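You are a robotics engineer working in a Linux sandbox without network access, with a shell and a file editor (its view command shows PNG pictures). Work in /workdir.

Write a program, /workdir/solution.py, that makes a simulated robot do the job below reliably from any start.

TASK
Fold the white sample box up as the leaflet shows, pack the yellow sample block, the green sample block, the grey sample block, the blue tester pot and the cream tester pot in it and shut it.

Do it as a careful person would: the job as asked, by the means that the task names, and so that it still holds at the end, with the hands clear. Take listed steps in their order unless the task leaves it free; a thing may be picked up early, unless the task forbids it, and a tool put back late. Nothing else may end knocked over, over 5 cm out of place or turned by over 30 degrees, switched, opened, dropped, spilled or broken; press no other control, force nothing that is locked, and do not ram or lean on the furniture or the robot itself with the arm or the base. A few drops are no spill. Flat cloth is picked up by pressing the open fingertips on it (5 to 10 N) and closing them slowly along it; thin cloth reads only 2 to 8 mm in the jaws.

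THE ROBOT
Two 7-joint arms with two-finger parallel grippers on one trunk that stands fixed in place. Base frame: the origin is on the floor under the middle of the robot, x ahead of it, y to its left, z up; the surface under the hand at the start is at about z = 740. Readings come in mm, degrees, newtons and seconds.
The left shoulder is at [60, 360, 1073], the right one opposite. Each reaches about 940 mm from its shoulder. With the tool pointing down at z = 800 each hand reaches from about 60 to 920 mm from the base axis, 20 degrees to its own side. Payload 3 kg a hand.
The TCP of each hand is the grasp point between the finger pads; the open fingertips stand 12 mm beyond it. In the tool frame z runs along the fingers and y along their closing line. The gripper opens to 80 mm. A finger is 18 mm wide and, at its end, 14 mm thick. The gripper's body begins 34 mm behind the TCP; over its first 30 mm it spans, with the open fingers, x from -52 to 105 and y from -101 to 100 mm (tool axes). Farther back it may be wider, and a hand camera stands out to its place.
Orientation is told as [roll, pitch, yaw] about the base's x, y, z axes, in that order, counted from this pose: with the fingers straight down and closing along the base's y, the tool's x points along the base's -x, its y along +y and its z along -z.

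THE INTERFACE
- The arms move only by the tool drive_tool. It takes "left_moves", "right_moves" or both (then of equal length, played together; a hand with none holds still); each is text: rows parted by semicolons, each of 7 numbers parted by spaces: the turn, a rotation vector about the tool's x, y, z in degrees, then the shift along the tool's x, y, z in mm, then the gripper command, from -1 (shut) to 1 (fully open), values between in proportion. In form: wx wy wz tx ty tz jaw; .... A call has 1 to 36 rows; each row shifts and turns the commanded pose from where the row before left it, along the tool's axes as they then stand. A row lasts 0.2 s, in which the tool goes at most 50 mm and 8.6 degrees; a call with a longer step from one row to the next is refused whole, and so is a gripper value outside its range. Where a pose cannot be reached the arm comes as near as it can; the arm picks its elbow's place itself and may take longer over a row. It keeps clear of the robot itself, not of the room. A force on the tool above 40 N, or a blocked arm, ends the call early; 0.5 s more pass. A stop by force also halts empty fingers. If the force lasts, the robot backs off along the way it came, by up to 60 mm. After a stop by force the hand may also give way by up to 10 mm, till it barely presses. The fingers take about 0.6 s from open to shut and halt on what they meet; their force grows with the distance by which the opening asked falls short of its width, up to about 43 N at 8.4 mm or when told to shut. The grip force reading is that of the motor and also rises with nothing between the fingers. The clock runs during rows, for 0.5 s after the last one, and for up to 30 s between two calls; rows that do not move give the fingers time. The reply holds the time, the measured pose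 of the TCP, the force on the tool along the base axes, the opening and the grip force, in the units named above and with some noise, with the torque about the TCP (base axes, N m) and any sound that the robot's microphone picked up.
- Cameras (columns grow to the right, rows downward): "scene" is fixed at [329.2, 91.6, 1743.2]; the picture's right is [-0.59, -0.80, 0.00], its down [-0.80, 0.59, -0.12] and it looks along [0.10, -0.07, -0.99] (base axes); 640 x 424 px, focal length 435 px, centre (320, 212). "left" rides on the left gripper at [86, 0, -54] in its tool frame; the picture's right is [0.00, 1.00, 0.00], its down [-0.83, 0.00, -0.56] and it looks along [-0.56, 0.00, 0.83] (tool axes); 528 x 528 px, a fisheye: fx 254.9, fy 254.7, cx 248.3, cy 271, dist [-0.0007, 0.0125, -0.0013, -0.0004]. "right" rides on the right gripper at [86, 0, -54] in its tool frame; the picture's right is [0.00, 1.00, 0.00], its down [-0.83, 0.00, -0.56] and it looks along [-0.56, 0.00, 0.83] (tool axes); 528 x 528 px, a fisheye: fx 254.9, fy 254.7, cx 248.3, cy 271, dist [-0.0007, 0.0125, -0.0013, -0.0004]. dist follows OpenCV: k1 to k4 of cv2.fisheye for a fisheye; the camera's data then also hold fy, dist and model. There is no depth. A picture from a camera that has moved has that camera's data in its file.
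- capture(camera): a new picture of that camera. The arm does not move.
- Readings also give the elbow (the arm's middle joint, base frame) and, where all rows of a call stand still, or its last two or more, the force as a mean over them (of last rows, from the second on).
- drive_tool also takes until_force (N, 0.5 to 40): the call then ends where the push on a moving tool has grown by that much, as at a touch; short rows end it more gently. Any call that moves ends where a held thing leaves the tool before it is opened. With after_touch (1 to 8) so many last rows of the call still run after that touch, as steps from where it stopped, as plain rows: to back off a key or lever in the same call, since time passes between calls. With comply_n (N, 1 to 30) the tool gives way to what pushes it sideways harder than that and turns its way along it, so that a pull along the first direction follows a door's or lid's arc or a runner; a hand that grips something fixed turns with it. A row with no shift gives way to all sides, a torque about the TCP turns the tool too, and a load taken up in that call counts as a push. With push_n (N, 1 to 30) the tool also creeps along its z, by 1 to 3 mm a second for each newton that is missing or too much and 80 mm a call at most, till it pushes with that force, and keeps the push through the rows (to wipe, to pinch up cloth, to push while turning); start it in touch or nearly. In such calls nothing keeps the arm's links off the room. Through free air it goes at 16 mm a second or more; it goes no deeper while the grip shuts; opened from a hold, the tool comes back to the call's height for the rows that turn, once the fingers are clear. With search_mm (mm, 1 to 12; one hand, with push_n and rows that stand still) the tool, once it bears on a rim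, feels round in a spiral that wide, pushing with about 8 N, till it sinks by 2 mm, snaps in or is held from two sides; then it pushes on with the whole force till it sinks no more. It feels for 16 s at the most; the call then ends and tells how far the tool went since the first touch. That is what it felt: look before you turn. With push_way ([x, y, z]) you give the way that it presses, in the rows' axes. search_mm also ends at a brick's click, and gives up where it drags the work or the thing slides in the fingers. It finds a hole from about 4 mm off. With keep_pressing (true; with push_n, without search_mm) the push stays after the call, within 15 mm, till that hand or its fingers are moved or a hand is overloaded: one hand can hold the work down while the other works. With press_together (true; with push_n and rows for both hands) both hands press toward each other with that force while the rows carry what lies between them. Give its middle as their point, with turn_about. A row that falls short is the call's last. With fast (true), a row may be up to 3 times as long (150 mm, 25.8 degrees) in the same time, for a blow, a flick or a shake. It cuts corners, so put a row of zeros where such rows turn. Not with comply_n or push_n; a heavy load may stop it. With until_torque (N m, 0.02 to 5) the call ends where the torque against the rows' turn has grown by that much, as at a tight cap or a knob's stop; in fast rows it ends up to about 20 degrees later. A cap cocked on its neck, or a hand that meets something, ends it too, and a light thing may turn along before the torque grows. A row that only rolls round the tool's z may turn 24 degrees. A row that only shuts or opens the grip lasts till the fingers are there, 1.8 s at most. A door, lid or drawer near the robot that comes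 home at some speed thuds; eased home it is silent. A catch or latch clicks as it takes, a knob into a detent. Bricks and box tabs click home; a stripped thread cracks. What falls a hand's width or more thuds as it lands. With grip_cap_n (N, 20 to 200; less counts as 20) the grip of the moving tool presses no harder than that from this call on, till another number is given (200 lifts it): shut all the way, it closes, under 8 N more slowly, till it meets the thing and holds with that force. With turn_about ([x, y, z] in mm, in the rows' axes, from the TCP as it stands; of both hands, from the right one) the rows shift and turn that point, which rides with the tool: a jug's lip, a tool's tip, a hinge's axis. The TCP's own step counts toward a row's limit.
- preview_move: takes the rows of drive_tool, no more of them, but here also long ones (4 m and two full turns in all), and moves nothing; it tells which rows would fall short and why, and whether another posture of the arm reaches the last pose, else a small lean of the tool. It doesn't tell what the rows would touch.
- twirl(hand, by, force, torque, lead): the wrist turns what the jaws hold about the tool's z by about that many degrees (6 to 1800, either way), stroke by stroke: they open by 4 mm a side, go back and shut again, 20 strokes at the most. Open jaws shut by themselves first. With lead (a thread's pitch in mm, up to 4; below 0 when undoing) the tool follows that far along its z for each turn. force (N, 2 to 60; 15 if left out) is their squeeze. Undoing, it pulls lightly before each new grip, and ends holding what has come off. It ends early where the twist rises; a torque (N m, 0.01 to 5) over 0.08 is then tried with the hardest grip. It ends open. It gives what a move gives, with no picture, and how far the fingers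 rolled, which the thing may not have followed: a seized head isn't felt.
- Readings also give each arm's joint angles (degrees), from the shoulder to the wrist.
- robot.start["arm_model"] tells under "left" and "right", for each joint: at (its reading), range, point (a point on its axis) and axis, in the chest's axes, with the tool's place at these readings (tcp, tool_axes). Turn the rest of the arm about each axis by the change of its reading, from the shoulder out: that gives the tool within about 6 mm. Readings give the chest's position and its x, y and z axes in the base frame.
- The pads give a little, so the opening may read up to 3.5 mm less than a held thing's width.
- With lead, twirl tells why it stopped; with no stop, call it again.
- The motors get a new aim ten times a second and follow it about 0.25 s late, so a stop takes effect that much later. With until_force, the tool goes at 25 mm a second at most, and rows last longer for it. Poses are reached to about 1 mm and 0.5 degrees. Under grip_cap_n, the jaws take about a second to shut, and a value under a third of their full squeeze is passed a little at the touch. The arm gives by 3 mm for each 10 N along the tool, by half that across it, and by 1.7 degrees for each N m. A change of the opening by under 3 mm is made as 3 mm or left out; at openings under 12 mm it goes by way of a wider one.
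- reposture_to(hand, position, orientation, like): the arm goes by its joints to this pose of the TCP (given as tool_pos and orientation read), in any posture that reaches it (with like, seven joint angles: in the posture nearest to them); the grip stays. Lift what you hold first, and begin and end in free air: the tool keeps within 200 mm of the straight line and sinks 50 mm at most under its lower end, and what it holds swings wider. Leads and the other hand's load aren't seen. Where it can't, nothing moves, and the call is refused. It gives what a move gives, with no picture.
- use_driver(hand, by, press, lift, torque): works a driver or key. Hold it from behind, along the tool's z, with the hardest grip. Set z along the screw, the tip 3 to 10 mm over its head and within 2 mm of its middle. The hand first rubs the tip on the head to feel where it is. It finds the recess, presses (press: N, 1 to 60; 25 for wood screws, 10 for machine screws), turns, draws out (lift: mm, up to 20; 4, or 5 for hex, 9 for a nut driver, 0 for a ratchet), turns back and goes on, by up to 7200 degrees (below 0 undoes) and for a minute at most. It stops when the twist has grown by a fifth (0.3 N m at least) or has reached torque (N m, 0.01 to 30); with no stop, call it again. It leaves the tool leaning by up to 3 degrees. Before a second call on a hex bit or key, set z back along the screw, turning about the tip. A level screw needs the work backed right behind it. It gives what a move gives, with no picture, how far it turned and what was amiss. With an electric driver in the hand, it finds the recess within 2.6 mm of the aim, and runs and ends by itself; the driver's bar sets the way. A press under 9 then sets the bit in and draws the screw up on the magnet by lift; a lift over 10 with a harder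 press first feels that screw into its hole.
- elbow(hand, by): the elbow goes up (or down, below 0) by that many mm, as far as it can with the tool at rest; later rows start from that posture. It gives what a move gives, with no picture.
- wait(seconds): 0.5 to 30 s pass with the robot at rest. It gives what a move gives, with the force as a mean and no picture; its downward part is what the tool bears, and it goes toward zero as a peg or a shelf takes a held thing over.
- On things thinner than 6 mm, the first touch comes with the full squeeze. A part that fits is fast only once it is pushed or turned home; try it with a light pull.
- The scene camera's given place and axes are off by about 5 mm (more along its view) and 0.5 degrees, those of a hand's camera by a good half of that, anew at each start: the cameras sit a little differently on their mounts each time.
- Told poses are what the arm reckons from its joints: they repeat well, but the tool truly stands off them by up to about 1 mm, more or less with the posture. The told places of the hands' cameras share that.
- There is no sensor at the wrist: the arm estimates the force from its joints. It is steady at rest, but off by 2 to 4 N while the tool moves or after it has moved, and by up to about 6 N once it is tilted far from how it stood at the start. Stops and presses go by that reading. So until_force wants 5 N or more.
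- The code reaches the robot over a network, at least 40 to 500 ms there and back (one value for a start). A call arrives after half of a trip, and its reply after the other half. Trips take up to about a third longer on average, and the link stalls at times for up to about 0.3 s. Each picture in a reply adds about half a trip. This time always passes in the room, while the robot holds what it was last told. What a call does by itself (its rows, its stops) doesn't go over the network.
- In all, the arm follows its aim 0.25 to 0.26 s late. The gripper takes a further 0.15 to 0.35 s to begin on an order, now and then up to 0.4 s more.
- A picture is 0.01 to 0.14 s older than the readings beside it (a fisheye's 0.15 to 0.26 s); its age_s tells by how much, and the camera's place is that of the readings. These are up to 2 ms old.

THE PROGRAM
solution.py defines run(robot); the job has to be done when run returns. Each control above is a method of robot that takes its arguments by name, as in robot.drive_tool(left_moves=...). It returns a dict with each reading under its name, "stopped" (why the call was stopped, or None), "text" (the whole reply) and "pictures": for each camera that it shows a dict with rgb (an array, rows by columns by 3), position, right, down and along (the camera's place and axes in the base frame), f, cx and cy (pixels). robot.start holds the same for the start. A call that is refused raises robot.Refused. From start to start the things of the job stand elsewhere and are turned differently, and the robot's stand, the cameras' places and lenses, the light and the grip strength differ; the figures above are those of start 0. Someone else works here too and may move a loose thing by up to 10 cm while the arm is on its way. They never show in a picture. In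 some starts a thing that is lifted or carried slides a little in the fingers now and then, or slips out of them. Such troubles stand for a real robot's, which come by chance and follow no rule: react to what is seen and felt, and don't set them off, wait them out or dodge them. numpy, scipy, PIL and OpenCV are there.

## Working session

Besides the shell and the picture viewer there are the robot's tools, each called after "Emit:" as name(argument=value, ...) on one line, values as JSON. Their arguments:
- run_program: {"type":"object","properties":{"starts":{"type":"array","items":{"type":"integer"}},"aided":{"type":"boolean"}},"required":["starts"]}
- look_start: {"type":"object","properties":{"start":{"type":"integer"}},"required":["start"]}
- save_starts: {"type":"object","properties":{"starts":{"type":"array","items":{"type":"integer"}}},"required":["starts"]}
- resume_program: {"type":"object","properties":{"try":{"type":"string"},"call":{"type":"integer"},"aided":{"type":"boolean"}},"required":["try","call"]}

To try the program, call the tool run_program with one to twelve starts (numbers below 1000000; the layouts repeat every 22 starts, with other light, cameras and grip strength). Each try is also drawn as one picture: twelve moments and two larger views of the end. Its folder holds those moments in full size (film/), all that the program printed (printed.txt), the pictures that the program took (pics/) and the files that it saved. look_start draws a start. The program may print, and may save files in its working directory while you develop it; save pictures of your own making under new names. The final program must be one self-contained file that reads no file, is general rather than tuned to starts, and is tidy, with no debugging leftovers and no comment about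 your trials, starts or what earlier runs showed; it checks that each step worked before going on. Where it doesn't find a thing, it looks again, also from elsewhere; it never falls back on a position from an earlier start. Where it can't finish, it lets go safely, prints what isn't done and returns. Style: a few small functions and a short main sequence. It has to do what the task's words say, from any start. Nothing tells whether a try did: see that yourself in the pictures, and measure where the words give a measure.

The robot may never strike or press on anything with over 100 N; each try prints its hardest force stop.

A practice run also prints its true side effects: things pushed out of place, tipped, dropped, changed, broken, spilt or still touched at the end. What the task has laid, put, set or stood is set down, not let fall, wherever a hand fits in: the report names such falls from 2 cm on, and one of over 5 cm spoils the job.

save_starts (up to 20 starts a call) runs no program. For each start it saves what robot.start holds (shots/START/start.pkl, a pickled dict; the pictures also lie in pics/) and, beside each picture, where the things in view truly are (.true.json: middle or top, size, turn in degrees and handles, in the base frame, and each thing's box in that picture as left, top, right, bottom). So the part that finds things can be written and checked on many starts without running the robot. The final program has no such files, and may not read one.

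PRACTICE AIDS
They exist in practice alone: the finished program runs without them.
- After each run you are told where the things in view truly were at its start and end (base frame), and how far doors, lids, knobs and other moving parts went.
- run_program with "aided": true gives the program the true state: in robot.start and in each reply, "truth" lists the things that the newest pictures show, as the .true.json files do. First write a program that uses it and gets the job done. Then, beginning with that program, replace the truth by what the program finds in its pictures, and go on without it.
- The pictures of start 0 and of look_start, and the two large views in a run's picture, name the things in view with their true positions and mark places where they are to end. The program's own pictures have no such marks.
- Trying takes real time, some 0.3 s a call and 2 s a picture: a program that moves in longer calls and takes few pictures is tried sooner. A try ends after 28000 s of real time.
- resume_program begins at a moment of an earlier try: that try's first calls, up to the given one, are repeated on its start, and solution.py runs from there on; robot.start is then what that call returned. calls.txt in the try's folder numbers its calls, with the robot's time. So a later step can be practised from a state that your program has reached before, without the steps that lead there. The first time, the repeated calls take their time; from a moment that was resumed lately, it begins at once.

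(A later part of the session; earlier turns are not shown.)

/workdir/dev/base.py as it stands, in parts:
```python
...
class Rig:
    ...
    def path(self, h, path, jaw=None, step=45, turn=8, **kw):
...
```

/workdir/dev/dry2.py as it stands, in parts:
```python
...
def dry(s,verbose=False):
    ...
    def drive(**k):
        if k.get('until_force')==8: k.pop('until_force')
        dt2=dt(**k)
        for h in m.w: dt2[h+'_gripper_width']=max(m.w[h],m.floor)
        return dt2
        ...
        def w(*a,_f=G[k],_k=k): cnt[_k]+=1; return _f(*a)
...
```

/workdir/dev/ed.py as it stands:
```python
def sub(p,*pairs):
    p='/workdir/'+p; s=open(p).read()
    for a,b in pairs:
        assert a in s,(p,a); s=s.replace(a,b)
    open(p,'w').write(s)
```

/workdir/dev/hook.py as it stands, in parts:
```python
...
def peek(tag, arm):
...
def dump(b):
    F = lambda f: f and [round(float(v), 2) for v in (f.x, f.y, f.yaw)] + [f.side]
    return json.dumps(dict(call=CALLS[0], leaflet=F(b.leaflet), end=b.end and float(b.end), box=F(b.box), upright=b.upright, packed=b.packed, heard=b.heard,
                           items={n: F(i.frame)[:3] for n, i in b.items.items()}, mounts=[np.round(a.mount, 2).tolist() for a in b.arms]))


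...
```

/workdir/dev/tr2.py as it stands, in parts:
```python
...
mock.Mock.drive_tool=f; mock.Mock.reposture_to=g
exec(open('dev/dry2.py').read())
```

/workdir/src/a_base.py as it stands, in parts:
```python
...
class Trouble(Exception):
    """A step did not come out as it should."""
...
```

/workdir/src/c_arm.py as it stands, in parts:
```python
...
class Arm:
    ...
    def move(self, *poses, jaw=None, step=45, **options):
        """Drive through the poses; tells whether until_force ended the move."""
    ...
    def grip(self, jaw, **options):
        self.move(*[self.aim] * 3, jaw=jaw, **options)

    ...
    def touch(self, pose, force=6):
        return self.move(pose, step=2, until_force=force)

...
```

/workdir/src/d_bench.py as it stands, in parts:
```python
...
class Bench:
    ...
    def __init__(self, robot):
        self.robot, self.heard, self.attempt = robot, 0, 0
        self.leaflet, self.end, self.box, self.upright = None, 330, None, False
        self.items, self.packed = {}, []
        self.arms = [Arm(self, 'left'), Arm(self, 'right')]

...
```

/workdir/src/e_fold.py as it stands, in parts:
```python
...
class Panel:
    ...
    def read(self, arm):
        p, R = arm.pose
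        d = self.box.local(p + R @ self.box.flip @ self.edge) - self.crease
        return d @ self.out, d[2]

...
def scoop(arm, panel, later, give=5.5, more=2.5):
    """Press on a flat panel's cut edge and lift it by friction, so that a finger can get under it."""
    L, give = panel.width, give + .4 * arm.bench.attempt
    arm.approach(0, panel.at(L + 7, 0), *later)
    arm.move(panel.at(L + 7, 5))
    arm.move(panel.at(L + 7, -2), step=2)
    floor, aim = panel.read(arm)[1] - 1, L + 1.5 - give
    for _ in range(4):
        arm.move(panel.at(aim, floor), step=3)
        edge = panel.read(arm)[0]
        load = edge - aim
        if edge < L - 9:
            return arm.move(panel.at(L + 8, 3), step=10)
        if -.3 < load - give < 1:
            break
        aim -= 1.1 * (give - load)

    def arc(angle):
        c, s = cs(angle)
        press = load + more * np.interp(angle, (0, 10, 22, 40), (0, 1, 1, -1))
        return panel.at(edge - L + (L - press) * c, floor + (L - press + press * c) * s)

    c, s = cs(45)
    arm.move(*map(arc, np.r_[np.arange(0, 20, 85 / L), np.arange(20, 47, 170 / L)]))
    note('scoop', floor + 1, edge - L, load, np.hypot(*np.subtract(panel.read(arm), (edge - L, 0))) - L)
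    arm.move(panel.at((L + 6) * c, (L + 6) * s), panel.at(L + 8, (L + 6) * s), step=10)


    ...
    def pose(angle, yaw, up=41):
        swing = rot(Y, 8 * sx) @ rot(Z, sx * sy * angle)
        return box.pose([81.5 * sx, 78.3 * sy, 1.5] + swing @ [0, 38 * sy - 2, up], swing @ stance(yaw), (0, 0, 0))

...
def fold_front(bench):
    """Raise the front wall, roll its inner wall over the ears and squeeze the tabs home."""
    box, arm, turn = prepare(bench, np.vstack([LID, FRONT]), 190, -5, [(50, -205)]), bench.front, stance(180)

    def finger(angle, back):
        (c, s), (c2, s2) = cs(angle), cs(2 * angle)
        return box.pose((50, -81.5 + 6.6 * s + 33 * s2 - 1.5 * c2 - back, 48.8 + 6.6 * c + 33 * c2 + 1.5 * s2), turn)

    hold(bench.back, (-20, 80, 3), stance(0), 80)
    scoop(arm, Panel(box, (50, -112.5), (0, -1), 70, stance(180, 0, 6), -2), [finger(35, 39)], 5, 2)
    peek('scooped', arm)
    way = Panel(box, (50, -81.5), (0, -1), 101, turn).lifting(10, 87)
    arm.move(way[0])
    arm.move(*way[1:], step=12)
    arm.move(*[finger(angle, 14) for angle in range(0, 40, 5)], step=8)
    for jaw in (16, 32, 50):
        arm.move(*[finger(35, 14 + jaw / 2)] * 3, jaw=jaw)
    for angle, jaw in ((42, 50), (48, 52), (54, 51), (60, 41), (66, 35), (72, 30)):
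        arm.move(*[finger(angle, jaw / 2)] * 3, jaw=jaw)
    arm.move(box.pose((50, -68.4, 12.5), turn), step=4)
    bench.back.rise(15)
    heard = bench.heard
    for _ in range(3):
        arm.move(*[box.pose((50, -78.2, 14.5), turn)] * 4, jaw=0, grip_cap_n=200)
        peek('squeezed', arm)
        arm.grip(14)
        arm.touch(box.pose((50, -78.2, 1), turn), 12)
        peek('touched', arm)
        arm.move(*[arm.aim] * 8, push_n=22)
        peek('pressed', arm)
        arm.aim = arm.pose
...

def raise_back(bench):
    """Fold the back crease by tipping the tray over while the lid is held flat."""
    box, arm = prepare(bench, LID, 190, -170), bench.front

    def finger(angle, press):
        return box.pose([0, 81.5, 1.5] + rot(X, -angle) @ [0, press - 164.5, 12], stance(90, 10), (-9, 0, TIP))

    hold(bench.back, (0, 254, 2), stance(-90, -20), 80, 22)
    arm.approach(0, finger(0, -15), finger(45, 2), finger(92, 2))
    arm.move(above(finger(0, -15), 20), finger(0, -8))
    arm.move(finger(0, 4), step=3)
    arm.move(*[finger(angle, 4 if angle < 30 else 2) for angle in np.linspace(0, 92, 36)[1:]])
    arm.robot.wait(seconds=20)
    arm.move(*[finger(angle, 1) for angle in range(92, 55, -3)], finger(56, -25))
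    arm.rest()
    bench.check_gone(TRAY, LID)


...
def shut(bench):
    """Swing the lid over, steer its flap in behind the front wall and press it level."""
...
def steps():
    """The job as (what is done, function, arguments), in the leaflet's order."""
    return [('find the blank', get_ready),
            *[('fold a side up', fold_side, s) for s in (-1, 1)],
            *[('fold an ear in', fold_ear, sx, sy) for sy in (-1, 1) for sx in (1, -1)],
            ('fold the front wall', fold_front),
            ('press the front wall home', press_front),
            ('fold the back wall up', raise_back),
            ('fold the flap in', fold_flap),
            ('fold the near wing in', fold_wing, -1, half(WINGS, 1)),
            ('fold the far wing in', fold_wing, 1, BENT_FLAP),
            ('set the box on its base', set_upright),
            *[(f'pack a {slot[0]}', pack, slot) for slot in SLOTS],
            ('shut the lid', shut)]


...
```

```bash
cd /workdir
python3 - <<'E'
import sys; sys.path[:0]=['dev']
from ed import sub
s=open('src/e_fold.py').read()
old=s[s.index("    heard = bench.heard\n"):s.index("def raise_back")]
sub('src/e_fold.py',(old,'''    for _ in range(4):
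        arm.move(*[box.pose((50, -78.2, 14.5), turn)] * 4, jaw=0, grip_cap_n=200)
        if arm.width < 6:
            raise Trouble('the front wall is not between the fingers')
        arm.grip(14)
        arm.touch(box.pose((50, -78.2, 1), turn), 12)
        arm.move(*[arm.aim] * 8, push_n=22)
        arm.aim = arm.pose
        if bench.clicks:
            return arm.grip(40)
    raise Trouble('the tabs did not click home')


'''),("            ('press the front wall home', press_front),\n",""),("    peek('scooped', arm)\n",""),
("and squeeze the tabs home.","and press the tabs home with the palm."))
sub('src/c_arm.py',("bench.heard","bench.clicks")); sub('src/d_bench.py',("self.heard","self.clicks")); sub('dev/hook.py',("heard=b.heard","clicks=b.clicks"))
sub('dev/dry2.py',("    b=B(m);","    b=B(m); b.clicks=1;"),("dt2[h+'_gripper_width']=max(m.w[h],m.floor)","dt2[h+'_gripper_width']=max(m.w[h],9 if k.get('grip_cap_n')==200 else m.floor)"))
E
cat dev/dry3.py
```

```text
import sys,json,pickle; sys.path[:0]=['.','dev']
import numpy as np,glob
from mock import Mock
import why; WHY=len(sys.argv)>5
from multiprocessing import Pool
SRC=compile(''.join(open(f).read() for f in sorted(glob.glob('src/[a-e]_*.py'))),'sol','exec')
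st=pickle.load(open('shots/12/start.pkl','rb'))
import os; SIDES=eval(os.environ.get("S","(1,-1)"))
NEED={'arm':15,'hand':5,'lim':3,'q4':32,'q6':5,'leaf':5,'door':10}
def one(a):
    i,leaf,side,gap,y=a
    G={'note':lambda *a:None}; exec(SRC,G); Frame=G['Frame']; L=Frame(*leaf[:3])
    m=Mock(st['left_joint angles'],st['right_joint angles'],(L(0,96,0)[:2],L.yaw)); m.tag=lambda:'x'
    b=G['Bench'](m); b.leaflet=L; m.door=leaf[3]+(100 if side<0 and leaf[3]<400 else 0); b.end=m.door-52; yaw=G['wrap'](L.yaw+90,180); Y=y*side
    b.box=Frame(L.x-np.tan(np.radians(yaw))*(Y-L.y)+gap*np.sign(L.yaw),Y,yaw,side); b.back,b.front=b.arms[::side]
    rd=G['Panel'].read; G['Panel'].read=lambda p,arm:(max(rd(p,arm)[0],p.width+1),0.)
    G['Bench'].confirm=G['Bench'].check_gone=lambda *a:None
    WHY and why.install(G)
    G['prepare']=lambda *a:b.box;
    n,f,*args=G['steps']()[i]
    try: b.rest(); m.rec={}; f(b,*args); b.rest()
    except G['Trouble'] as e: return '%9s'%('T'+str(e)[4])
    R=m.rec['x']
    if R['err'][0]<-.5: return '%9s'%'err'
    k=min(NEED,key=lambda k:R[k][0]-NEED[k]); return '%9s'%('%s%+d'%(k,R[k][0]-NEED[k]))
if __name__=='__main__':
    ops,leafs,gaps,ys=map(eval,sys.argv[1:5])
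    with Pool(2) as P:
        for i in ops:
            print('op',i,' y:',ys,'(side +1 | side -1)')
            for leaf in leafs:
                for gap in gaps:
                    r=P.map(one,[(i,leaf,side,gap,y) for side in SIDES for y in ys]); n=len(ys)
                    print(leaf[0],gap,''.join(r[:n]),' |',''.join(r[n:]))
```

```bash
cd /workdir; cat src/a_base.py src/b_eye.py
```

```text
"""Fold the sample box, pack the five samples in it and shut it.

The box frame has its origin under the middle of the base and y toward the lid. The hand on
the side of the front wall is called front, the hand on the side of the lid is called back.
"""
import re

import cv2
import numpy as np
from scipy.ndimage import map_coordinates
from scipy.optimize import minimize
from scipy.spatial.distance import cdist
from scipy.spatial.transform import Rotation

X, Y, Z = np.eye(3)
DOWN = np.diag([-1.0, 1.0, -1.0])
TABLE = 740.0
TIP = 12.0


class Trouble(Exception):
    """A step did not come out as it should."""


# ---------------------------------------------------------------- geometry

def rot(axis, degrees):
    return Rotation.from_rotvec(np.multiply.outer(np.radians(degrees), axis)).as_matrix()


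def cs(degrees):
    return np.cos(np.radians(degrees)), np.sin(np.radians(degrees))


def wrap(degrees, period=360):
    return (degrees + period / 2) % period - period / 2


def grid(*ranges):
    axes = [np.arange(low, high + step / 2, step) for low, high, step in ranges]
    return np.stack(np.meshgrid(*axes), -1).reshape(-1, len(axes))


def stance(yaw, lean=0, tilt=0):
    """A turn of the hand from straight down: about z, then x (lean), then y (tilt)."""
    return rot(Y, tilt) @ rot(X, lean) @ rot(Z, yaw)


def above(pose, by):
    return pose[0] + by * Z, pose[1]


def between(a, b):
    """Poses on the straight way from one pose to another."""
    turn = Rotation.from_matrix(b[1] @ a[1].T).as_rotvec(degrees=True)
    return [(a[0] + share * (b[0] - a[0]), rot(turn, share) @ a[1]) for share in (.25, .5, .75, 1)]


class Frame:
    """A frame on the table top; side = -1 mirrors its y, so that one recipe serves both hands."""

    def __init__(self, x, y, yaw, side=1):
        self.x, self.y, self.yaw, self.side = x, y, yaw, side
        self.flip = np.diag([1.0, side, 1.0])
        self.axes = rot(Z, yaw) @ self.flip
        self.origin = np.array([x, y, TABLE])

    def __call__(self, *point):
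        return self.origin + self.axes @ np.array(point, float)

    def local(self, points):
        return (points - self.origin) @ self.axes

    def pose(self, point, turn, tool=(0, 0, TIP)):
        """The pose of the TCP that brings a point of the tool to a point of this frame."""
        R = self.axes @ turn @ DOWN @ self.flip
        return self(*point) - R @ self.flip @ np.array(tool, float), R

    def toward(self, other, share):
        return Frame(*(self.origin + share * (other.origin - self.origin))[:2], self.yaw + share * (other.yaw - self.yaw), self.side)


# ---------------------------------------------------------------- seeing

def outline(corners, drop=0, spacing=12):
    """Rows of (x, y, z, normal x, normal y, height of the side face) along anticlockwise corners."""
    rows = []
    for a, b in zip(np.array(corners, float), np.array(corners[1:], float)):
        count = max(1, round(np.linalg.norm(b - a) / spacing))
        normal = np.cross(b - a, Z)[:2] / np.linalg.norm((b - a)[:2])
        rows += [(*(a + (b - a) * (k + .5) / count), *normal, drop) for k in range(count)]
    return np.array(rows)


def mirrored(*parts):
    half = np.vstack(parts)
    return np.vstack([half, half * [-1, 1, 1, -1, 1, 1]])


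WINGS = mirrored(outline([(90, 142, 2), (101, 153, 2), (115.5, 177, 2), (115.5, 261, 2), (88, 270.5, 2)], 2, 6))
FLAP = mirrored(outline([(69.5, 290, 2), (61.5, 320, 2), (0, 320, 2)], 2, 6))
BENT_FLAP = mirrored(outline([(69.5, 287, 8), (61.5, 307, 30), (0, 307, 30)], 0, 4))
FRONT = mirrored(outline([(0, -179.5, 3), (28, -179.5, 3)], 3, 6), outline([(28, -182, 3), (60, -182, 3)], 3, 6),
                 outline([(76, -179.5, 3), (77.5, -142, 3)], 3, 6))
SIDES = mirrored(outline([(126, -117, 3), (126, -80, 3), (128, -77, 3), (128, 77, 3), (126, 80, 3), (126, 113, 3)], 3, 6))
TRAY = mirrored(outline([(0, -83, 50), (83, -83, 50), (83, 70, 48.5)], 48, 6))
LID = np.vstack([WINGS, FLAP])
BLANK = np.vstack([LID, FRONT, SIDES])
LEAFLET = outline([(-210, 0, 0), (210, 0, 0)], 0, 6)
LABEL = mirrored(outline([(0, -22.5, 18), (15, -22.5, 18), (15, -9.5, 18), (0, -9.5, 18)], 0, 5))
BLOCK = np.vstack([mirrored(outline([(0, -27.5, 18), (20, -27.5, 18), (20, 27.5, 18), (0, 27.5, 18)], 18, 5)), LABEL * [1, 1, 1, -1, -1, 1]])
POT = mirrored(outline([(21 * cs(a)[1], -21 * cs(a)[0], 19) for a in range(0, 181, 18)], 8))
COLOURS = {'yellow sample block': (.33, -.66, -.4), 'green sample block': (-.29, -.39, -.8), 'grey sample block': None,
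           'blue tester pot': (-.52, .38, -.8), 'cream tester pot': (.16, -.31, .05)}


class View:
    """A picture as log brightness and hue, with the table as its neutral grey."""

    def __init__(self, picture, mount=np.zeros(6)):
        self.lens = picture
        self.remount(mount)
        rgb = cv2.GaussianBlur(picture['rgb'].astype(np.float32), (0, 0), .7) + 3
        if picture.get('model') == 'fisheye':
            rows, columns = np.indices(rgb.shape[:2])
            rgb[(rows > 330) | (np.hypot(columns - picture['cx'], rows - picture['cy']) > 285)] = np.nan
        table = grid((350, 800, 15), (-320, 320, 15), (TABLE, TABLE, 1))
        rgb /= [np.nanmedian(self.sample(rgb[..., k] / rgb.mean(2), table)) for k in range(3)]
        chroma = (rgb[..., ::2] - rgb[..., 1:2]) / (rgb.mean(2, keepdims=True) + 10)
        self.bright = np.log(rgb.mean(2) / np.nanmedian(self.sample(rgb.mean(2), table)))
        self.hue = chroma / (np.linalg.norm(chroma, axis=2, keepdims=True) + .3)

    def remount(self, mount):
        """Correct the camera's told place by a shift (mm) and a turn (fifths of a degree)."""
        axes = np.array([self.lens[key] for key in ('right', 'down', 'along')]).T
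        self.place, self.axes = self.lens['position'] + axes @ mount[:3], axes @ rot(mount[3:], .2)

    def sample(self, image, points):
        lens = self.lens
        x, y, z = np.moveaxis((points - self.place) @ self.axes, -1, 0)
        r = np.hypot(x, y) + 1e-9
        t = np.minimum(np.arctan2(r, z), 1.5)
        t = t * np.polyval([*lens['dist'][::-1], 1], t * t) if lens.get('model') == 'fisheye' else np.tan(t)
        pixels = [lens['cy'] + lens.get('fy', lens['f']) * t * y / r, lens['cx'] + lens['f'] * t * x / r]
        return map_coordinates(image, pixels, order=1, cval=np.nan)

    def white(self):
        return self.bright / .35

    def card(self):
        """High on the card's white faces and on its brown cut edges."""
        return self.white() + self.hue @ [5, -5]

    def pale(self):
        return np.where(np.linalg.norm(cv2.GaussianBlur(self.hue, (3, 3), 1), axis=2) < .22, self.bright / .5, np.nan)

    def like(self, colour):
        """High where the picture has a colour's hue and at least its brightness."""
        *hue, dimmest = colour
        return 2 * np.exp(3 * np.minimum(0, self.bright - dimmest) - 2.5 * ((self.hue - hue) ** 2).sum(2) / np.dot(hue, hue))

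    def steps(self, image, shape, poses, reach):
        """For each pose (x, y, yaw) and outline point, how much the image falls from inside to outside."""
        c, s = cs(poses[:, 2:])
        edge, normal = (np.stack([c * x - s * y, s * x + c * y, 0 * c * x], -1) for x, y in (shape.T[:2], shape.T[3:5]))
        edge += (poses * [1, 1, 0])[:, None] + np.outer(TABLE + shape[:, 2], Z)
        seen_face = (((self.place - edge) * normal).sum(2) > 0) * shape[:, 5]
        outside = edge + reach * normal - seen_face[..., None] * Z
        return np.tanh(self.sample(image, edge - reach * normal) - self.sample(image, outside))


def fit(views, paint, shape, poses, step, finest=3.5, sense=np.array):
    """Beam search for the pose at which the outline parts the painted pictures best, and its score."""
    images = [paint(view) for view in views]
    around = grid(*[(-1, 1, 1)] * 3) * [1, 1, 114 / np.ptp(shape[:, :2], axis=0).max()]
    while True:
        points = shape[::1 + len(poses) * len(shape) // 2000000]
        steps = sense([view.steps(image, points, poses, max(step, finest)) for view, image in zip(views, images)])
        steps = np.nansum(steps, 0) / np.maximum(np.isfinite(steps).sum(0), 1)
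        scores = steps.mean(1) - steps.std(1) / 3
        if step < .2:
            return poses[scores.argmax()], scores.max()
        step /= 2
        best = poses[np.argsort(-scores)[:int(10 + 10 * step)]]
        poses = np.unique((best[:, None] + around * step).reshape(-1, 3).round(3), axis=0)


def calibrate(views, pose):
    """The error of a camera's mount that makes its views of the flat blank agree."""
    images = [view.white() for view in views]

    def misfit(guess, reach):
        for view in views:
            view.remount(guess[3:])
        at = (pose + guess[:3] * [1, 1, .2])[None]
        return .002 * guess[3:] @ guess[3:] - sum(np.nansum(view.steps(image, BLANK, at, reach)) for view, image in zip(views, images))

    guess = np.zeros(9)
    for reach in (6, 3, 2):
        guess = minimize(misfit, guess, (reach,), options={'eps': .02, 'maxiter': 60}).x
    return guess[3:]
```

```bash
cd /workdir; cat src/c_arm.py src/d_bench.py
```

```text
# ---------------------------------------------------------------- the arms

SHOULDER = np.array([60, -360, 1073.0])
LIMITS = np.array([[-164, -99, -164, 6, -164, -33, -199], [164, 99, 164, 174, 164, 179, 109]])
LINKS = [(0, (0, -55, 0), (0, 55, 0), 60), (1, (0, 0, -310), (0, 0, -200), 58), (1, (0, 45, -190), (0, 85, 0), 46),
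         (2, (0, 0, 0), (-88, 0, 0), 50), (2, (-88, 0, -35), (-88, 0, 75), 46)]
HAND = np.vstack([grid((-22, 22, 44), (-102, 102, 34), (-100, -34, 66)), grid((-52, 105, 157), (-20, 20, 40), (-84, -36, 48)),
                  grid((-9, 9, 18), (-54, 54, 108), (TIP, TIP, 1))])


def postures(p, R):
    """Joint angles with which the right arm reaches a pose, sampled along its last joint."""
    q7, branch = grid((-209, 119, 2), (-1, 1, 2)).T
    R6 = R @ rot(Z, -q7)
    d = p - R6 @ [-88, 0, 207] - SHOULDER
    upper, lower = np.hypot(82.5, 316), np.hypot(82.5, 384)
    dx, _, dz = np.einsum('ni,nij->jn', d, R6)
    with np.errstate(invalid='ignore'):
        bend = np.arccos(((d * d).sum(1) - upper ** 2 - lower ** 2) / (2 * upper * lower))
        q4 = np.degrees(bend + np.arctan(82.5 / 316) + np.arctan(82.5 / 384))
        c, s = cs(q4)
        a, b = 82.5 * c - 316 * s - 82.5, 82.5 * s + 316 * c + 384
        q6 = wrap(-np.degrees(np.arctan2(dx, dz) + branch * np.arccos(b / np.hypot(dx, dz))) - 90) + 90
    q4, q6, q7, a, b, d, R6 = (v[np.isfinite(q6)] for v in (q4, q6, q7, a, b, d, R6))
    if not len(q6):
        return np.zeros((0, 7))
    R5 = R6 @ rot(Y, -q6)
    x, y, _ = np.einsum('ni,nij->jn', (d - b[:, None] * R5[:, :, 2]) / a[:, None], R5)
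    q5 = np.degrees(np.arctan2(-y, x))
    shoulder = Rotation.from_matrix(R5 @ rot(Z, -q5) @ rot(Y, -q4)).as_euler('ZYZ', degrees=True)
    return np.vstack([np.column_stack([first, q4, q5, q6, q7]) for first in (shoulder, wrap(shoulder * [1, -1, 1] + [180, 0, 180]))])


def balls(q):
    """Centres and radii of balls that cover the right arm from its elbow on, for rows of joint angles."""
    R3 = Rotation.from_euler('ZYZ', q[:, :3], degrees=True).as_matrix()
    R4 = R3 @ rot(Y, q[:, 3])
    R5 = R4 @ rot(Z, q[:, 4])
    elbow = SHOULDER + R3 @ [82.5, 0, 316]
    wrist = elbow + R4 @ [-82.5, 0, 384]
    frames = (elbow, R4), (wrist, R5), (wrist, R5 @ rot(Y, q[:, 5]))
    centres = [frames[k][0] + frames[k][1] @ v for k, a, b, _ in LINKS for v in np.linspace(a, b, 5)]
    return np.stack(centres, 1), np.repeat([link[3] for link in LINKS], 5)


class Arm:
    def __init__(self, bench, name):
        self.bench, self.robot, self.name = bench, bench.robot, name
        self.side = 1 if name == 'left' else -1
        self.mirror = np.diag([1.0, -self.side, 1.0])
        self.mount = np.zeros(6)
        self.take(self.robot.start)
        self.aim, self.jaw = self.pose, self.width

    @property
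    def other(self):
        return self.bench.arms[self.side > 0]

    def take(self, reply):
        keys = 'tool_pos', 'orientation', 'gripper_width', 'joint angles'
        position, turn, self.width, self.joints = (np.array(reply[f'{self.name}_{key}'], float) for key in keys)
        self.pose = position, Rotation.from_euler('xyz', turn, degrees=True).as_matrix() @ DOWN
        self.bench.clicks += reply['text'].count('click')
        return reply

    def look(self):
        self.robot.wait(seconds=.5)
        return View(self.robot.capture(camera=self.name)['pictures'][self.name], self.mount)

    def rows(self, poses, step):
        """Rows of drive_tool through the poses, each with the pose at which it ends."""
        (p0, R0), rows = self.aim, []
        for p, R in poses:
            turn = Rotation.from_matrix(R0.T @ R).as_rotvec(degrees=True)
            n = int(np.ceil(max(1, np.linalg.norm(p - p0) / step, np.linalg.norm(turn) / 8.4)))
            for k in range(n):
                shift = (R0 @ rot(turn, k / n)).T @ (p - p0) / n
                text = ' '.join('%.3f' % v for v in (*turn / n, *shift, min(1, self.jaw / 40 - 1)))
                rows.append((text, (p0 + (p - p0) * (k + 1) / n, R0 @ rot(turn, (k + 1) / n))))
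            p0, R0 = p, R
        return rows

    def move(self, *poses, jaw=None, step=45, **options):
        """Drive through the poses; tells whether until_force ended the move."""
        self.jaw = self.jaw if jaw is None else jaw
        while poses:
            rows = self.rows(poses, step)
            reply = self.take(self.robot.drive_tool(**{self.name + '_moves': ';'.join(text for text, _ in rows[:36])}, **options))
            self.aim, poses = rows[:36][-1][1], [pose for _, pose in rows[36:]]
            if reply['stopped'] or 'out of reach' in reply['text']:
                self.aim = self.pose
                if 'left the tool' in reply['text']:
                    poses = [pose for _, pose in rows[int(re.search(r'in row (\d+)', reply['text'])[1]) - 1:]]
                elif reply['stopped'] and 'until_force' in options and 'its limit' not in reply['text']:
                    return True
                else:
                    raise Trouble(f'the {self.name} arm was held up')
        return False

    def grip(self, jaw, **options):
        self.move(*[self.aim] * 3, jaw=jaw, **options)

    def check_pinch(self):
        if not 1.5 < self.width < 6:
            raise Trouble('the card is not between the fingers')

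    def touch(self, pose, force=6):
        return self.move(pose, step=2, until_force=force)

    def press(self, force):
        self.move(*[self.aim] * 5, push_n=force, keep_pressing=True)

    def rise(self, height):
        """Lift the fingertips straight up to a height over the table."""
        self.take(self.robot.wait(seconds=.5))
        self.aim = self.pose
        self.move(above(self.aim, max(0, TABLE + TIP + height - self.aim[0][2])), step=25)
        self.aim = self.pose

    def room(self, q):
        """For rows of joint angles, the room (mm) to the surroundings, the other arm and the joints' ends."""
        centres, radii = balls(q)
        centres, others = centres @ self.mirror, balls(self.other.joints[None])[0][0] @ self.other.mirror
        apart = cdist(centres.reshape(-1, 3), others).reshape(len(q), len(radii), -1) - radii
        return np.min([(np.minimum(self.bench.off_fixtures(centres), apart.min(2) - 10) - radii).min(1),
                       3 * np.minimum(q - LIMITS[0], LIMITS[1] - q).min(1), 3 * (q[:, 3] - 30), 3 * (125 - np.abs(q[:, 4])),
                       8 + np.abs(q[:, 5])], axis=0)

    def plan(self, *poses, travel=False):
        """The best joint angles at the first pose for driving on through the others, and the room that they leave."""
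        options = [postures(self.mirror @ p, self.mirror @ R @ self.mirror) for p, R in poses]
        if not all(map(len, options)):
            return None, -np.inf
        start = q = options[0]
        room = np.full(len(q), np.inf)
        for later in options:
            q, before = later[cdist(q, later).argmin(1)], q
            room = np.min([room, self.room(q), 2 * (60 - np.abs(q - before)[:, :5].max(1))], axis=0)
        for share in (.2, .4, .6, .8) if travel else ():
            slack = max(10, 15 - self.room(self.joints[None])[0] * share)
            room = np.minimum(room, self.room(start + share * (self.joints - start)) + slack)
        elbow = balls(start)[0][:, 2]
        by_door = not self.bench.leaflet or min(self.side, self.bench.leaflet.yaw) > 0
        awkward = 3 * np.abs(start[:, 0]) if by_door else .3 * np.abs(start[:, 0]) + np.hypot(elbow[:, 1] + 500, np.minimum(0, elbow[:, 2] - 1250))
        best = np.argmin(awkward + 20 * np.maximum(0, 30 - room))
        return start[best], min(room[best], *(self.bench.off_fixtures(p + HAND @ R.T).min() for p, R in poses))

    def go(self, pose, *later, least=0):
        """Travel by the joints to a pose in free air, in a posture that suits the later poses."""
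        for out in (0, 30, 60, 90):
            entry = pose[0] + out * X
            joints, room = self.plan((entry, pose[1]), pose, *later, travel=True)
            if room < least:
                raise Trouble(f'the {self.name} arm has no room')
            if joints[3] < 160:
                break
        turn = Rotation.from_matrix(pose[1] @ DOWN).as_euler('xyz', degrees=True)
        self.take(self.robot.reposture_to(hand=self.name, position=entry.tolist(), orientation=turn.tolist(), like=joints.tolist()))
        self.aim = self.pose
        if np.linalg.norm(self.pose[0] - entry) > 10:
            raise Trouble(f'the {self.name} arm was held up')
        if out:
            self.move(pose)

    def approach(self, jaw, *way):
        """Get ready over the first pose of a way."""
        self.go(above(way[0], 95), *way)
        self.grip(jaw)

    def let_go(self):
        """Set down whatever is still in the fingers and lift the hand off the work."""
        if self.jaw == 0 and self.width > 30:
            self.touch(above(self.aim, TABLE + TIP + 4 - self.aim[0][2]), 8)
        if self.jaw == 0 and self.width > 1.5:
            self.grip(self.width + 10)
        if self.pose[0][2] < TABLE + 100:
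            self.rise(120)

    def rest(self):
        pose = np.array([600, 300 * self.side, 1130]), DOWN
        if np.linalg.norm(self.pose[0] - pose[0]) > 10:
            self.rise(120 if self.bench.leaflet else 380)
            self.go(pose, least=-40)


# ---------------------------------------------------------------- the bench

class Item:
    def __init__(self, name, x, y, yaw):
        self.name, self.frame, self.block = name, Frame(x, y, yaw), 'block' in name

    def off(self, points):
        half, radius = ((20, 27.5), 0) if self.block else ((0, 0), 21)
        return np.linalg.norm(np.maximum(np.abs(self.frame.local(points)[..., :2]) - half, 0), axis=-1) - radius

    def width(self, turn):
        return 42 if not self.block else 55 if abs(wrap(turn, 180)) < 45 else 40

    def grasp(self, turn):
        return self.frame.pose((0, 0, 8), stance(turn))


def fit_item(views, name, spots, finest):
    """Find a sample by its hue; the grey one, which hardly differs from the table, by its label and its edges."""
    block = 'block' in name
    poses = np.array([(x, y, yaw) for x, y, _ in spots for yaw in range(0, 360 if block else 1, 20)])
    if COLOURS[name]:
        pose, score = fit(views, lambda view: view.like(COLOURS[name]), BLOCK if block else POT, poses, 7, finest)
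    else:
        pose, score = fit(views, View.pale, LABEL, poses, 5, finest)
        poses = np.array([pose, [*Frame(*pose)(0, -32, 0)[:2], pose[2] + 180]])
        pose, _ = fit(views, lambda view: view.bright / .15, BLOCK * [1, 1, 1, 1, 1, 0], poses, 2, finest, np.abs)
    return Item(name, *pose) if score > (.4 if COLOURS[name] else .55) else None


class Bench:
    """The two arms and what their cameras have found."""

    def __init__(self, robot):
        self.robot, self.clicks, self.attempt = robot, 0, 0
        self.leaflet, self.end, self.box, self.upright = None, 330, None, False
        self.items, self.packed = {}, []
        self.arms = [Arm(self, 'left'), Arm(self, 'right')]

    def off_fixtures(self, points):
        """The distance from the leaflet, from the door past one end of the bench and from the things at its other end."""
        x, y, _ = np.moveaxis(points, -1, 0)
        if not self.leaflet:
            return np.minimum(points[..., 2] - TABLE - 265, np.hypot(np.maximum(0, 390 - np.abs(y)), np.maximum(0, np.abs(x - 290) - 50)))
        u, v, z = np.moveaxis(self.leaflet.local(points), -1, 0)
        way = np.sign(self.leaflet.yaw)
        before = way * (x - self.leaflet.x) + 160
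        door = np.hypot(np.maximum(0, self.end + 50 - way * y - .6 * np.minimum(0, before + 60)), np.maximum(0, before))
        return np.min([np.max([np.abs(u) - 210, .44 * z - .9 * v, z - 265, v - 195], axis=0),
                       door, np.maximum(450 + way * y, z - np.clip(265 + v, 140, 265))], axis=0)

    def room(self, item, turn):
        """How far the hand that grasps an item keeps from the leaflet, the open box and the other items."""
        p, R = item.grasp(turn)
        half = item.width(turn) / 2 + 6
        body = p + HAND @ R.T
        fingers = p + grid((-9, 9, 9), (-half - 14, half + 14, half / 3), (0, 0, 1)) @ R.T
        rooms = [self.off_fixtures(body).min()]
        rooms += [other.off(fingers).min() + 5 for other in self.items.values() if other.name != item.name]
        if self.upright:
            x, y, z = self.box.local(np.vstack([body, fingers])).T
            rooms.append(np.max([np.abs(x) - 83, -83 - y, y - 290, np.where(y < 75, z - 45, -99)], axis=0).min() + 5)
        return min(rooms)

    def rest(self):
        for arm in self.arms:
            arm.let_go()
        for arm in sorted(self.arms, key=lambda arm: arm.side * arm.pose[0][1]):
            arm.rest()

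    def survey(self):
        self.rest()
        self.views = [arm.look() for arm in self.arms]

    def find_leaflet(self, finest):
        poses = np.vstack([grid((620, 880, 12), (-200, 200, 12), (-104, -76, 3.5)), grid((380, 560, 12), (-200, 250, 12), (76, 104, 3.5))])
        pose, score = fit(self.views, View.white, LEAFLET, poses, 12, finest)
        if score < .3:
            raise Trouble('the leaflet is not to be seen')
        self.leaflet = Frame(*pose)

    def find_end(self):
        """How far to the side the bench ends; past that end, the floor shows redder than the top."""
        way, ends = np.sign(self.leaflet.yaw), np.arange(300, 560, 4)
        view = self.views[int(way < 0)]
        poses = np.array([(self.leaflet.x + 150 * way, way * end, 90 - 90 * way) for end in ends])
        steps = view.steps(view.hue @ [-4, 4], outline([(200, 0, 0), (-200, 0, 0)]), poses, 5)
        self.end = ends[np.nansum(steps, 1).argmax()]

    def fit_box(self, views, shape, far, step):
        """The best place for an outline of the box near the place where it was, and its score."""
        box = self.box
        poses = grid((-far, far, step), (-far, far, step), (-far / 4, far / 4, step / 2)) + [box.x, box.y, box.yaw + 90 - 90 * box.side]
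        (x, y, yaw), score = fit(views, View.card, shape * [box.side, 1, 1, box.side, 1, 1], poses, step, 2.6)
        return Frame(x, y, wrap(yaw, 180), box.side), score

    def find_box(self, shape):
        self.survey()
        box, score = max((self.fit_box(self.views, shape, *search) for search in ((8, 2), (120, 8))), key=lambda found: found[1])
        if score < .25:
            raise Trouble('the box is not to be seen')
        self.box, self.shape = box, shape
        return box

    def confirm(self):
        """Make sure that the box has not been moved since it was found."""
        views = [arm.look() for arm in self.arms]
        if self.fit_box(views, self.shape, 104, 8)[1] > max(.25, self.fit_box(views, self.shape, 4, 2)[1] + .1):
            raise Trouble('the box has been moved')

    def check_gone(self, panel, rest):
        """Make sure that an outline is no longer where it was, seen from the rest of the box."""
        self.find_box(rest)
        if self.fit_box(self.views, panel, 4, 2)[1] > .4:
            raise Trouble('the card did not fold')

    def find_items(self):
        spots = grid((-400, 400, 7), (-400, 110, 7), (0, 0, 1))
        spots = spots[(np.abs(spots[:, 0]) > 225) | (spots[:, 1] < -20)] @ self.leaflet.axes.T + self.leaflet.origin
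        found = [fit_item(self.views, name, spots, 3) for name in COLOURS if name not in self.packed]
        self.items.update({item.name: item for item in found if item})

    def berth(self, least, y):
        """Where the box is to lie: square to the leaflet, clear of it and within reach."""
        yaw, y = wrap(self.leaflet.yaw + 90, 180), y * self.box.side
        foot = self.leaflet.x - np.tan(np.radians(yaw)) * (y - self.leaflet.y)
        gap = np.clip(680 - foot, least, 260) if self.leaflet.yaw > 0 else -np.clip(foot - 470, 260, 330 if self.upright else 260)
        return Frame(foot + gap, y, yaw, self.box.side)


def get_ready(bench):
    """Find the leaflet and the blank, and learn from the blank how each camera sits."""
    bench.survey()
    bench.find_leaflet(8)
    bench.find_end()
    poses = grid((300, 820, 16), (-300, 300, 16), (0, 355, 5))
    pose, score = fit(bench.views, View.white, BLANK, poses[bench.leaflet.local(poses)[:, 1] < -130], 16, 6)
    if score < .4:
        raise Trouble('the blank is not to be seen')
    bench.box = Frame(*pose[:2], wrap(pose[2], 180), 1 if abs(wrap(pose[2])) < 90 else -1)
    bench.back, bench.front = bench.arms[::bench.box.side]
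    for arm, first in zip(bench.arms, bench.views):
        views, middle = [first], np.clip(bench.box(0, 60, 320), (520, 50 * arm.side - 80, 0), (640, 50 * arm.side + 80, 2000))
        for yaw in (0, -80, -160):
            arm.go((middle, stance(yaw * arm.side) @ DOWN))
            views.append(arm.look())
        arm.rest()
        arm.mount = calibrate(views, pose)
    bench.find_leaflet(4)


# ---------------------------------------------------------------- moving the samples

def take(bench, arm, item, turn, way):
    """Look at an item from close by and grasp it, in a posture that suits the way that it is to go."""
    arm.approach(80, item.grasp(turn), *way)
    seen = fit_item([arm.look()], item.name, item.frame.origin + grid((-126, 126, 7), (-126, 126, 7), (0, 0, 1)), 1.5)
    if not seen:
        raise Trouble(f'the {item.name} is not where it was')
    yaw = item.frame.yaw + wrap(seen.frame.yaw - item.frame.yaw, 180) * item.block
    seen = bench.items[item.name] = Item(item.name, seen.frame.x, seen.frame.y, yaw)
    if bench.room(seen, turn) < 2 or arm.plan(seen.grasp(turn))[1] < 0:
        raise Trouble(f'there is no room to grasp the {item.name}')
    arm.move(above(seen.grasp(turn), 60), above(seen.grasp(turn), 24), jaw=item.width(turn) + 14)
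    if arm.move(seen.grasp(turn), step=4, until_force=8):
        raise Trouble(f'the fingers came down on the {item.name}')
    arm.grip(0, grip_cap_n=20)
    if not -5 < arm.width - item.width(turn) < 12:
        raise Trouble(f'the {item.name} was not grasped')


def put(arm, way):
    """Lift what the hand holds, carry it along a way, set it down and let go."""
    width = float(arm.width)
    arm.move((arm.aim[0] * [1, 1, 0] + way[0][0] * Z, arm.aim[1]), *way[1:-1], above(way[-1], 22), step=25)
    if arm.width < width - 12:
        raise Trouble('a sample slipped out of the fingers')
    arm.move(way[-1], step=4, until_force=8)
    arm.grip(width + 7)
    arm.move(above(arm.aim, 25), step=10)


def grasps(bench, item, turns):
    """The ways (room, arm, turn) to grasp an item, the roomiest first."""
    ways = []
    for turn in turns:
        room = bench.room(item, turn)
        for arm in bench.arms if room > 4 else ():
            near = arm.side * item.frame.y / 100
            ways.append((min(room, arm.plan(item.grasp(turn))[1], 20) + near - abs(wrap(turn, 90)) * item.block, arm, turn))
    return sorted((way for way in ways if way[0] > -20), key=lambda way: -way[0])


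def shift(bench, item, zone, wanted=lambda item: True):
    """Set an item down at the nearest free spot outside a zone; tells whether there was one."""
    spots = grid((-330, 330, 10), (-210, -50, 10), (0, 0, 1))
    cost = np.linalg.norm(spots - bench.leaflet.local(item.frame.origin), axis=1) - spots[:, 1]
    spots = [bench.leaflet(*spot)[:2] for spot in spots[np.argsort(cost)]]
    turns = [turn for turn in range(0, 360, 15) if abs(wrap(turn, 90)) < 20]
    for _, arm, turn in grasps(bench, item, turns):
        start, square = item.grasp(turn), turn - wrap(turn, 90) * item.block
        for x, y in (spot for spot in spots if abs(spot[1]) < 295):
            for yaw in (90, 0, 180, 270):
                moved = Item(item.name, x, y, bench.leaflet.yaw + yaw - square)
                if moved.off(zone).min() < 8 or bench.room(moved, square) < 10:
                    continue
                way = [above(start, 45), *between(above(start, 45), above(moved.grasp(square), 45)), moved.grasp(square)]
                if arm.plan(way[-1])[1] > 18 and arm.plan(start, *way)[1] > 4 and wanted(moved):
                    take(bench, arm, item, turn, way)
                    put(arm, way)
                    bench.items[item.name] = moved
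                    return True
    return False


def footprint(box, shape):
    """Points all over the table area that the box covers."""
    points = np.vstack([shape, TRAY, WINGS * .7, FLAP * .85])[:, :3]
    return np.vstack([points * [k, 1, 0] for k in (0, .3, .6, 1)]) @ box.axes.T + box.origin


def packing_ways(bench, item, slot):
    """The ways (score, item, arm, turn, poses) to carry an item round the open lid into a slot."""
    box, ways = bench.box, []
    x, y, _ = box.local(item.frame.origin)
    corners = [(x, y), (200 * np.sign(x), y), (200 * np.sign(x), -30)] if y > -30 or abs(x) > 200 else [(x, y)]
    for score, arm, turn in grasps(bench, item, range(0, 360, 180 if item.block else 30)):
        for yaw in slot[3]:
            start, goal = item.grasp(turn), box.pose((*slot[1:3], 11), stance(yaw))
            way = [(box(*corner, 82), start[1]) for corner in corners + [(0, -30)]]
            way += [*between(way[-1], (way[-1][0], goal[1])), above(goal, 59), goal]
            room = arm.plan(start, *way)[1]
            if room > 8:
                ways.append((score + min(room, 20) + 3 * np.trace(start[1].T @ goal[1]), item, arm, turn, way))
    return ways


SLOTS = [('block', 0, 52, [90]), ('pot', 0, 5, [90, -90]), ('pot', 0, -42, [90, -90]),
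         ('block', -47, -2, [0, 180]), ('block', 47, -2, [0, 180])]


def pack(bench, slot):
    """Put a sample of the slot's kind into it."""
    box = prepare(bench, TRAY, 250, -120)
    items = [item for item in bench.items.values() if slot[0] in item.name]
    if not items:
        raise Trouble(f'no {slot[0]} is to be seen')
    ways = [way for item in items for way in packing_ways(bench, item, slot)]
    if not ways:
        if not any(shift(bench, item, footprint(box, TRAY), lambda moved: packing_ways(bench, moved, slot)) for item in items):
            raise Trouble(f'no {slot[0]} can be carried to the box')
        return pack(bench, slot)
    _, item, arm, turn, way = max(ways, key=lambda way: way[0])
    take(bench, arm, item, turn, way)
    put(arm, way)
    arm.move(way[-2], above(way[-3], 80))
    bench.packed.append(bench.items.pop(item.name).name)


# ---------------------------------------------------------------- moving the box

def low_corner(turn):
    return 9 * np.sign(round(turn[2, 0], 3))


def hold(arm, point, turn, jaw, force=26, target=None):
    """Press the card down at a point."""
    box = arm.bench.box
    spot = box.pose(point, turn, (low_corner(turn), 0, TIP))
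    arm.approach(jaw, spot, *along(spot, box, target or box))
    arm.bench.confirm()
    arm.move(above(spot, 7))
    if not arm.touch(above(spot, -6)):
        raise Trouble('there is no card to hold down')
    arm.press(force)


def along(pose, box, target):
    """The poses of a hand that rides with the box to a new place."""
    frames = [box.toward(target, share) for share in np.linspace(0, 1, 7)[1:]]
    return [(frame(*box.local(pose[0])), frame.axes @ box.axes.T @ pose[1]) for frame in frames]


def slide(bench, target):
    """Slide the box over the table with the fingertips on its lid."""
    hold(bench.back, (0, 150, 2), stance(-90), 80, 18, target)
    bench.back.move(*along(bench.back.aim, bench.box, target), step=10, push_n=18)
    bench.box = target


def carry_tray(bench, target, tipped=0):
    """Take the tray by a side wall, set it on its base and slide it to a place."""
    arm, crease = bench.front, np.array([0, 81.5, 1.5])

    def wall(angle, z=30):
        return bench.box.pose(crease + rot(X, -angle) @ ([-81.5, -40, z] - crease), stance(90, -angle))

    way = [wall(angle) for angle in range(tipped, -1, -10)] + along(wall(0), bench.box, target)
    arm.approach(40, wall(tipped, 70), *way)
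    arm.move(wall(tipped, 70), wall(tipped), step=20)
    arm.grip(0, grip_cap_n=20)
    arm.check_pinch()
    arm.move(*[wall(angle) for angle in range(tipped, -1, -2)])
    arm.move(*along(arm.aim, bench.box, target), step=10)
    arm.grip(30)
    bench.box, bench.upright = target, True


def prepare(bench, shape, least, y, fingers=()):
    """Look at the bench, clear the samples out of the way and bring the box to its berth."""
    for _ in range(12):
        box = bench.find_box(shape)
        bench.find_items()
        target = bench.berth(least, y)
        zone = np.vstack([footprint(box.toward(target, share), shape) for share in np.linspace(0, 1, 9)]
                         + [target(*spot, 0) + grid((-16, 16, 16), (-16, 16, 16), (0, 0, 1)) for spot in fingers])
        in_the_way = [item for item in bench.items.values() if item.off(zone).min() < 3]
        if in_the_way:
            if not any(shift(bench, item, zone) for item in sorted(in_the_way, key=lambda item: -bench.leaflet.local(item.frame.origin)[1])):
                raise Trouble('there is no free spot for a sample')
        elif np.linalg.norm(target.origin - box.origin) > 9 or abs(target.yaw - box.yaw) > 3.5:
            (carry_tray if bench.upright else slide)(bench, target)
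        else:
            return box
    raise Trouble('the box does not come to lie clear')
```

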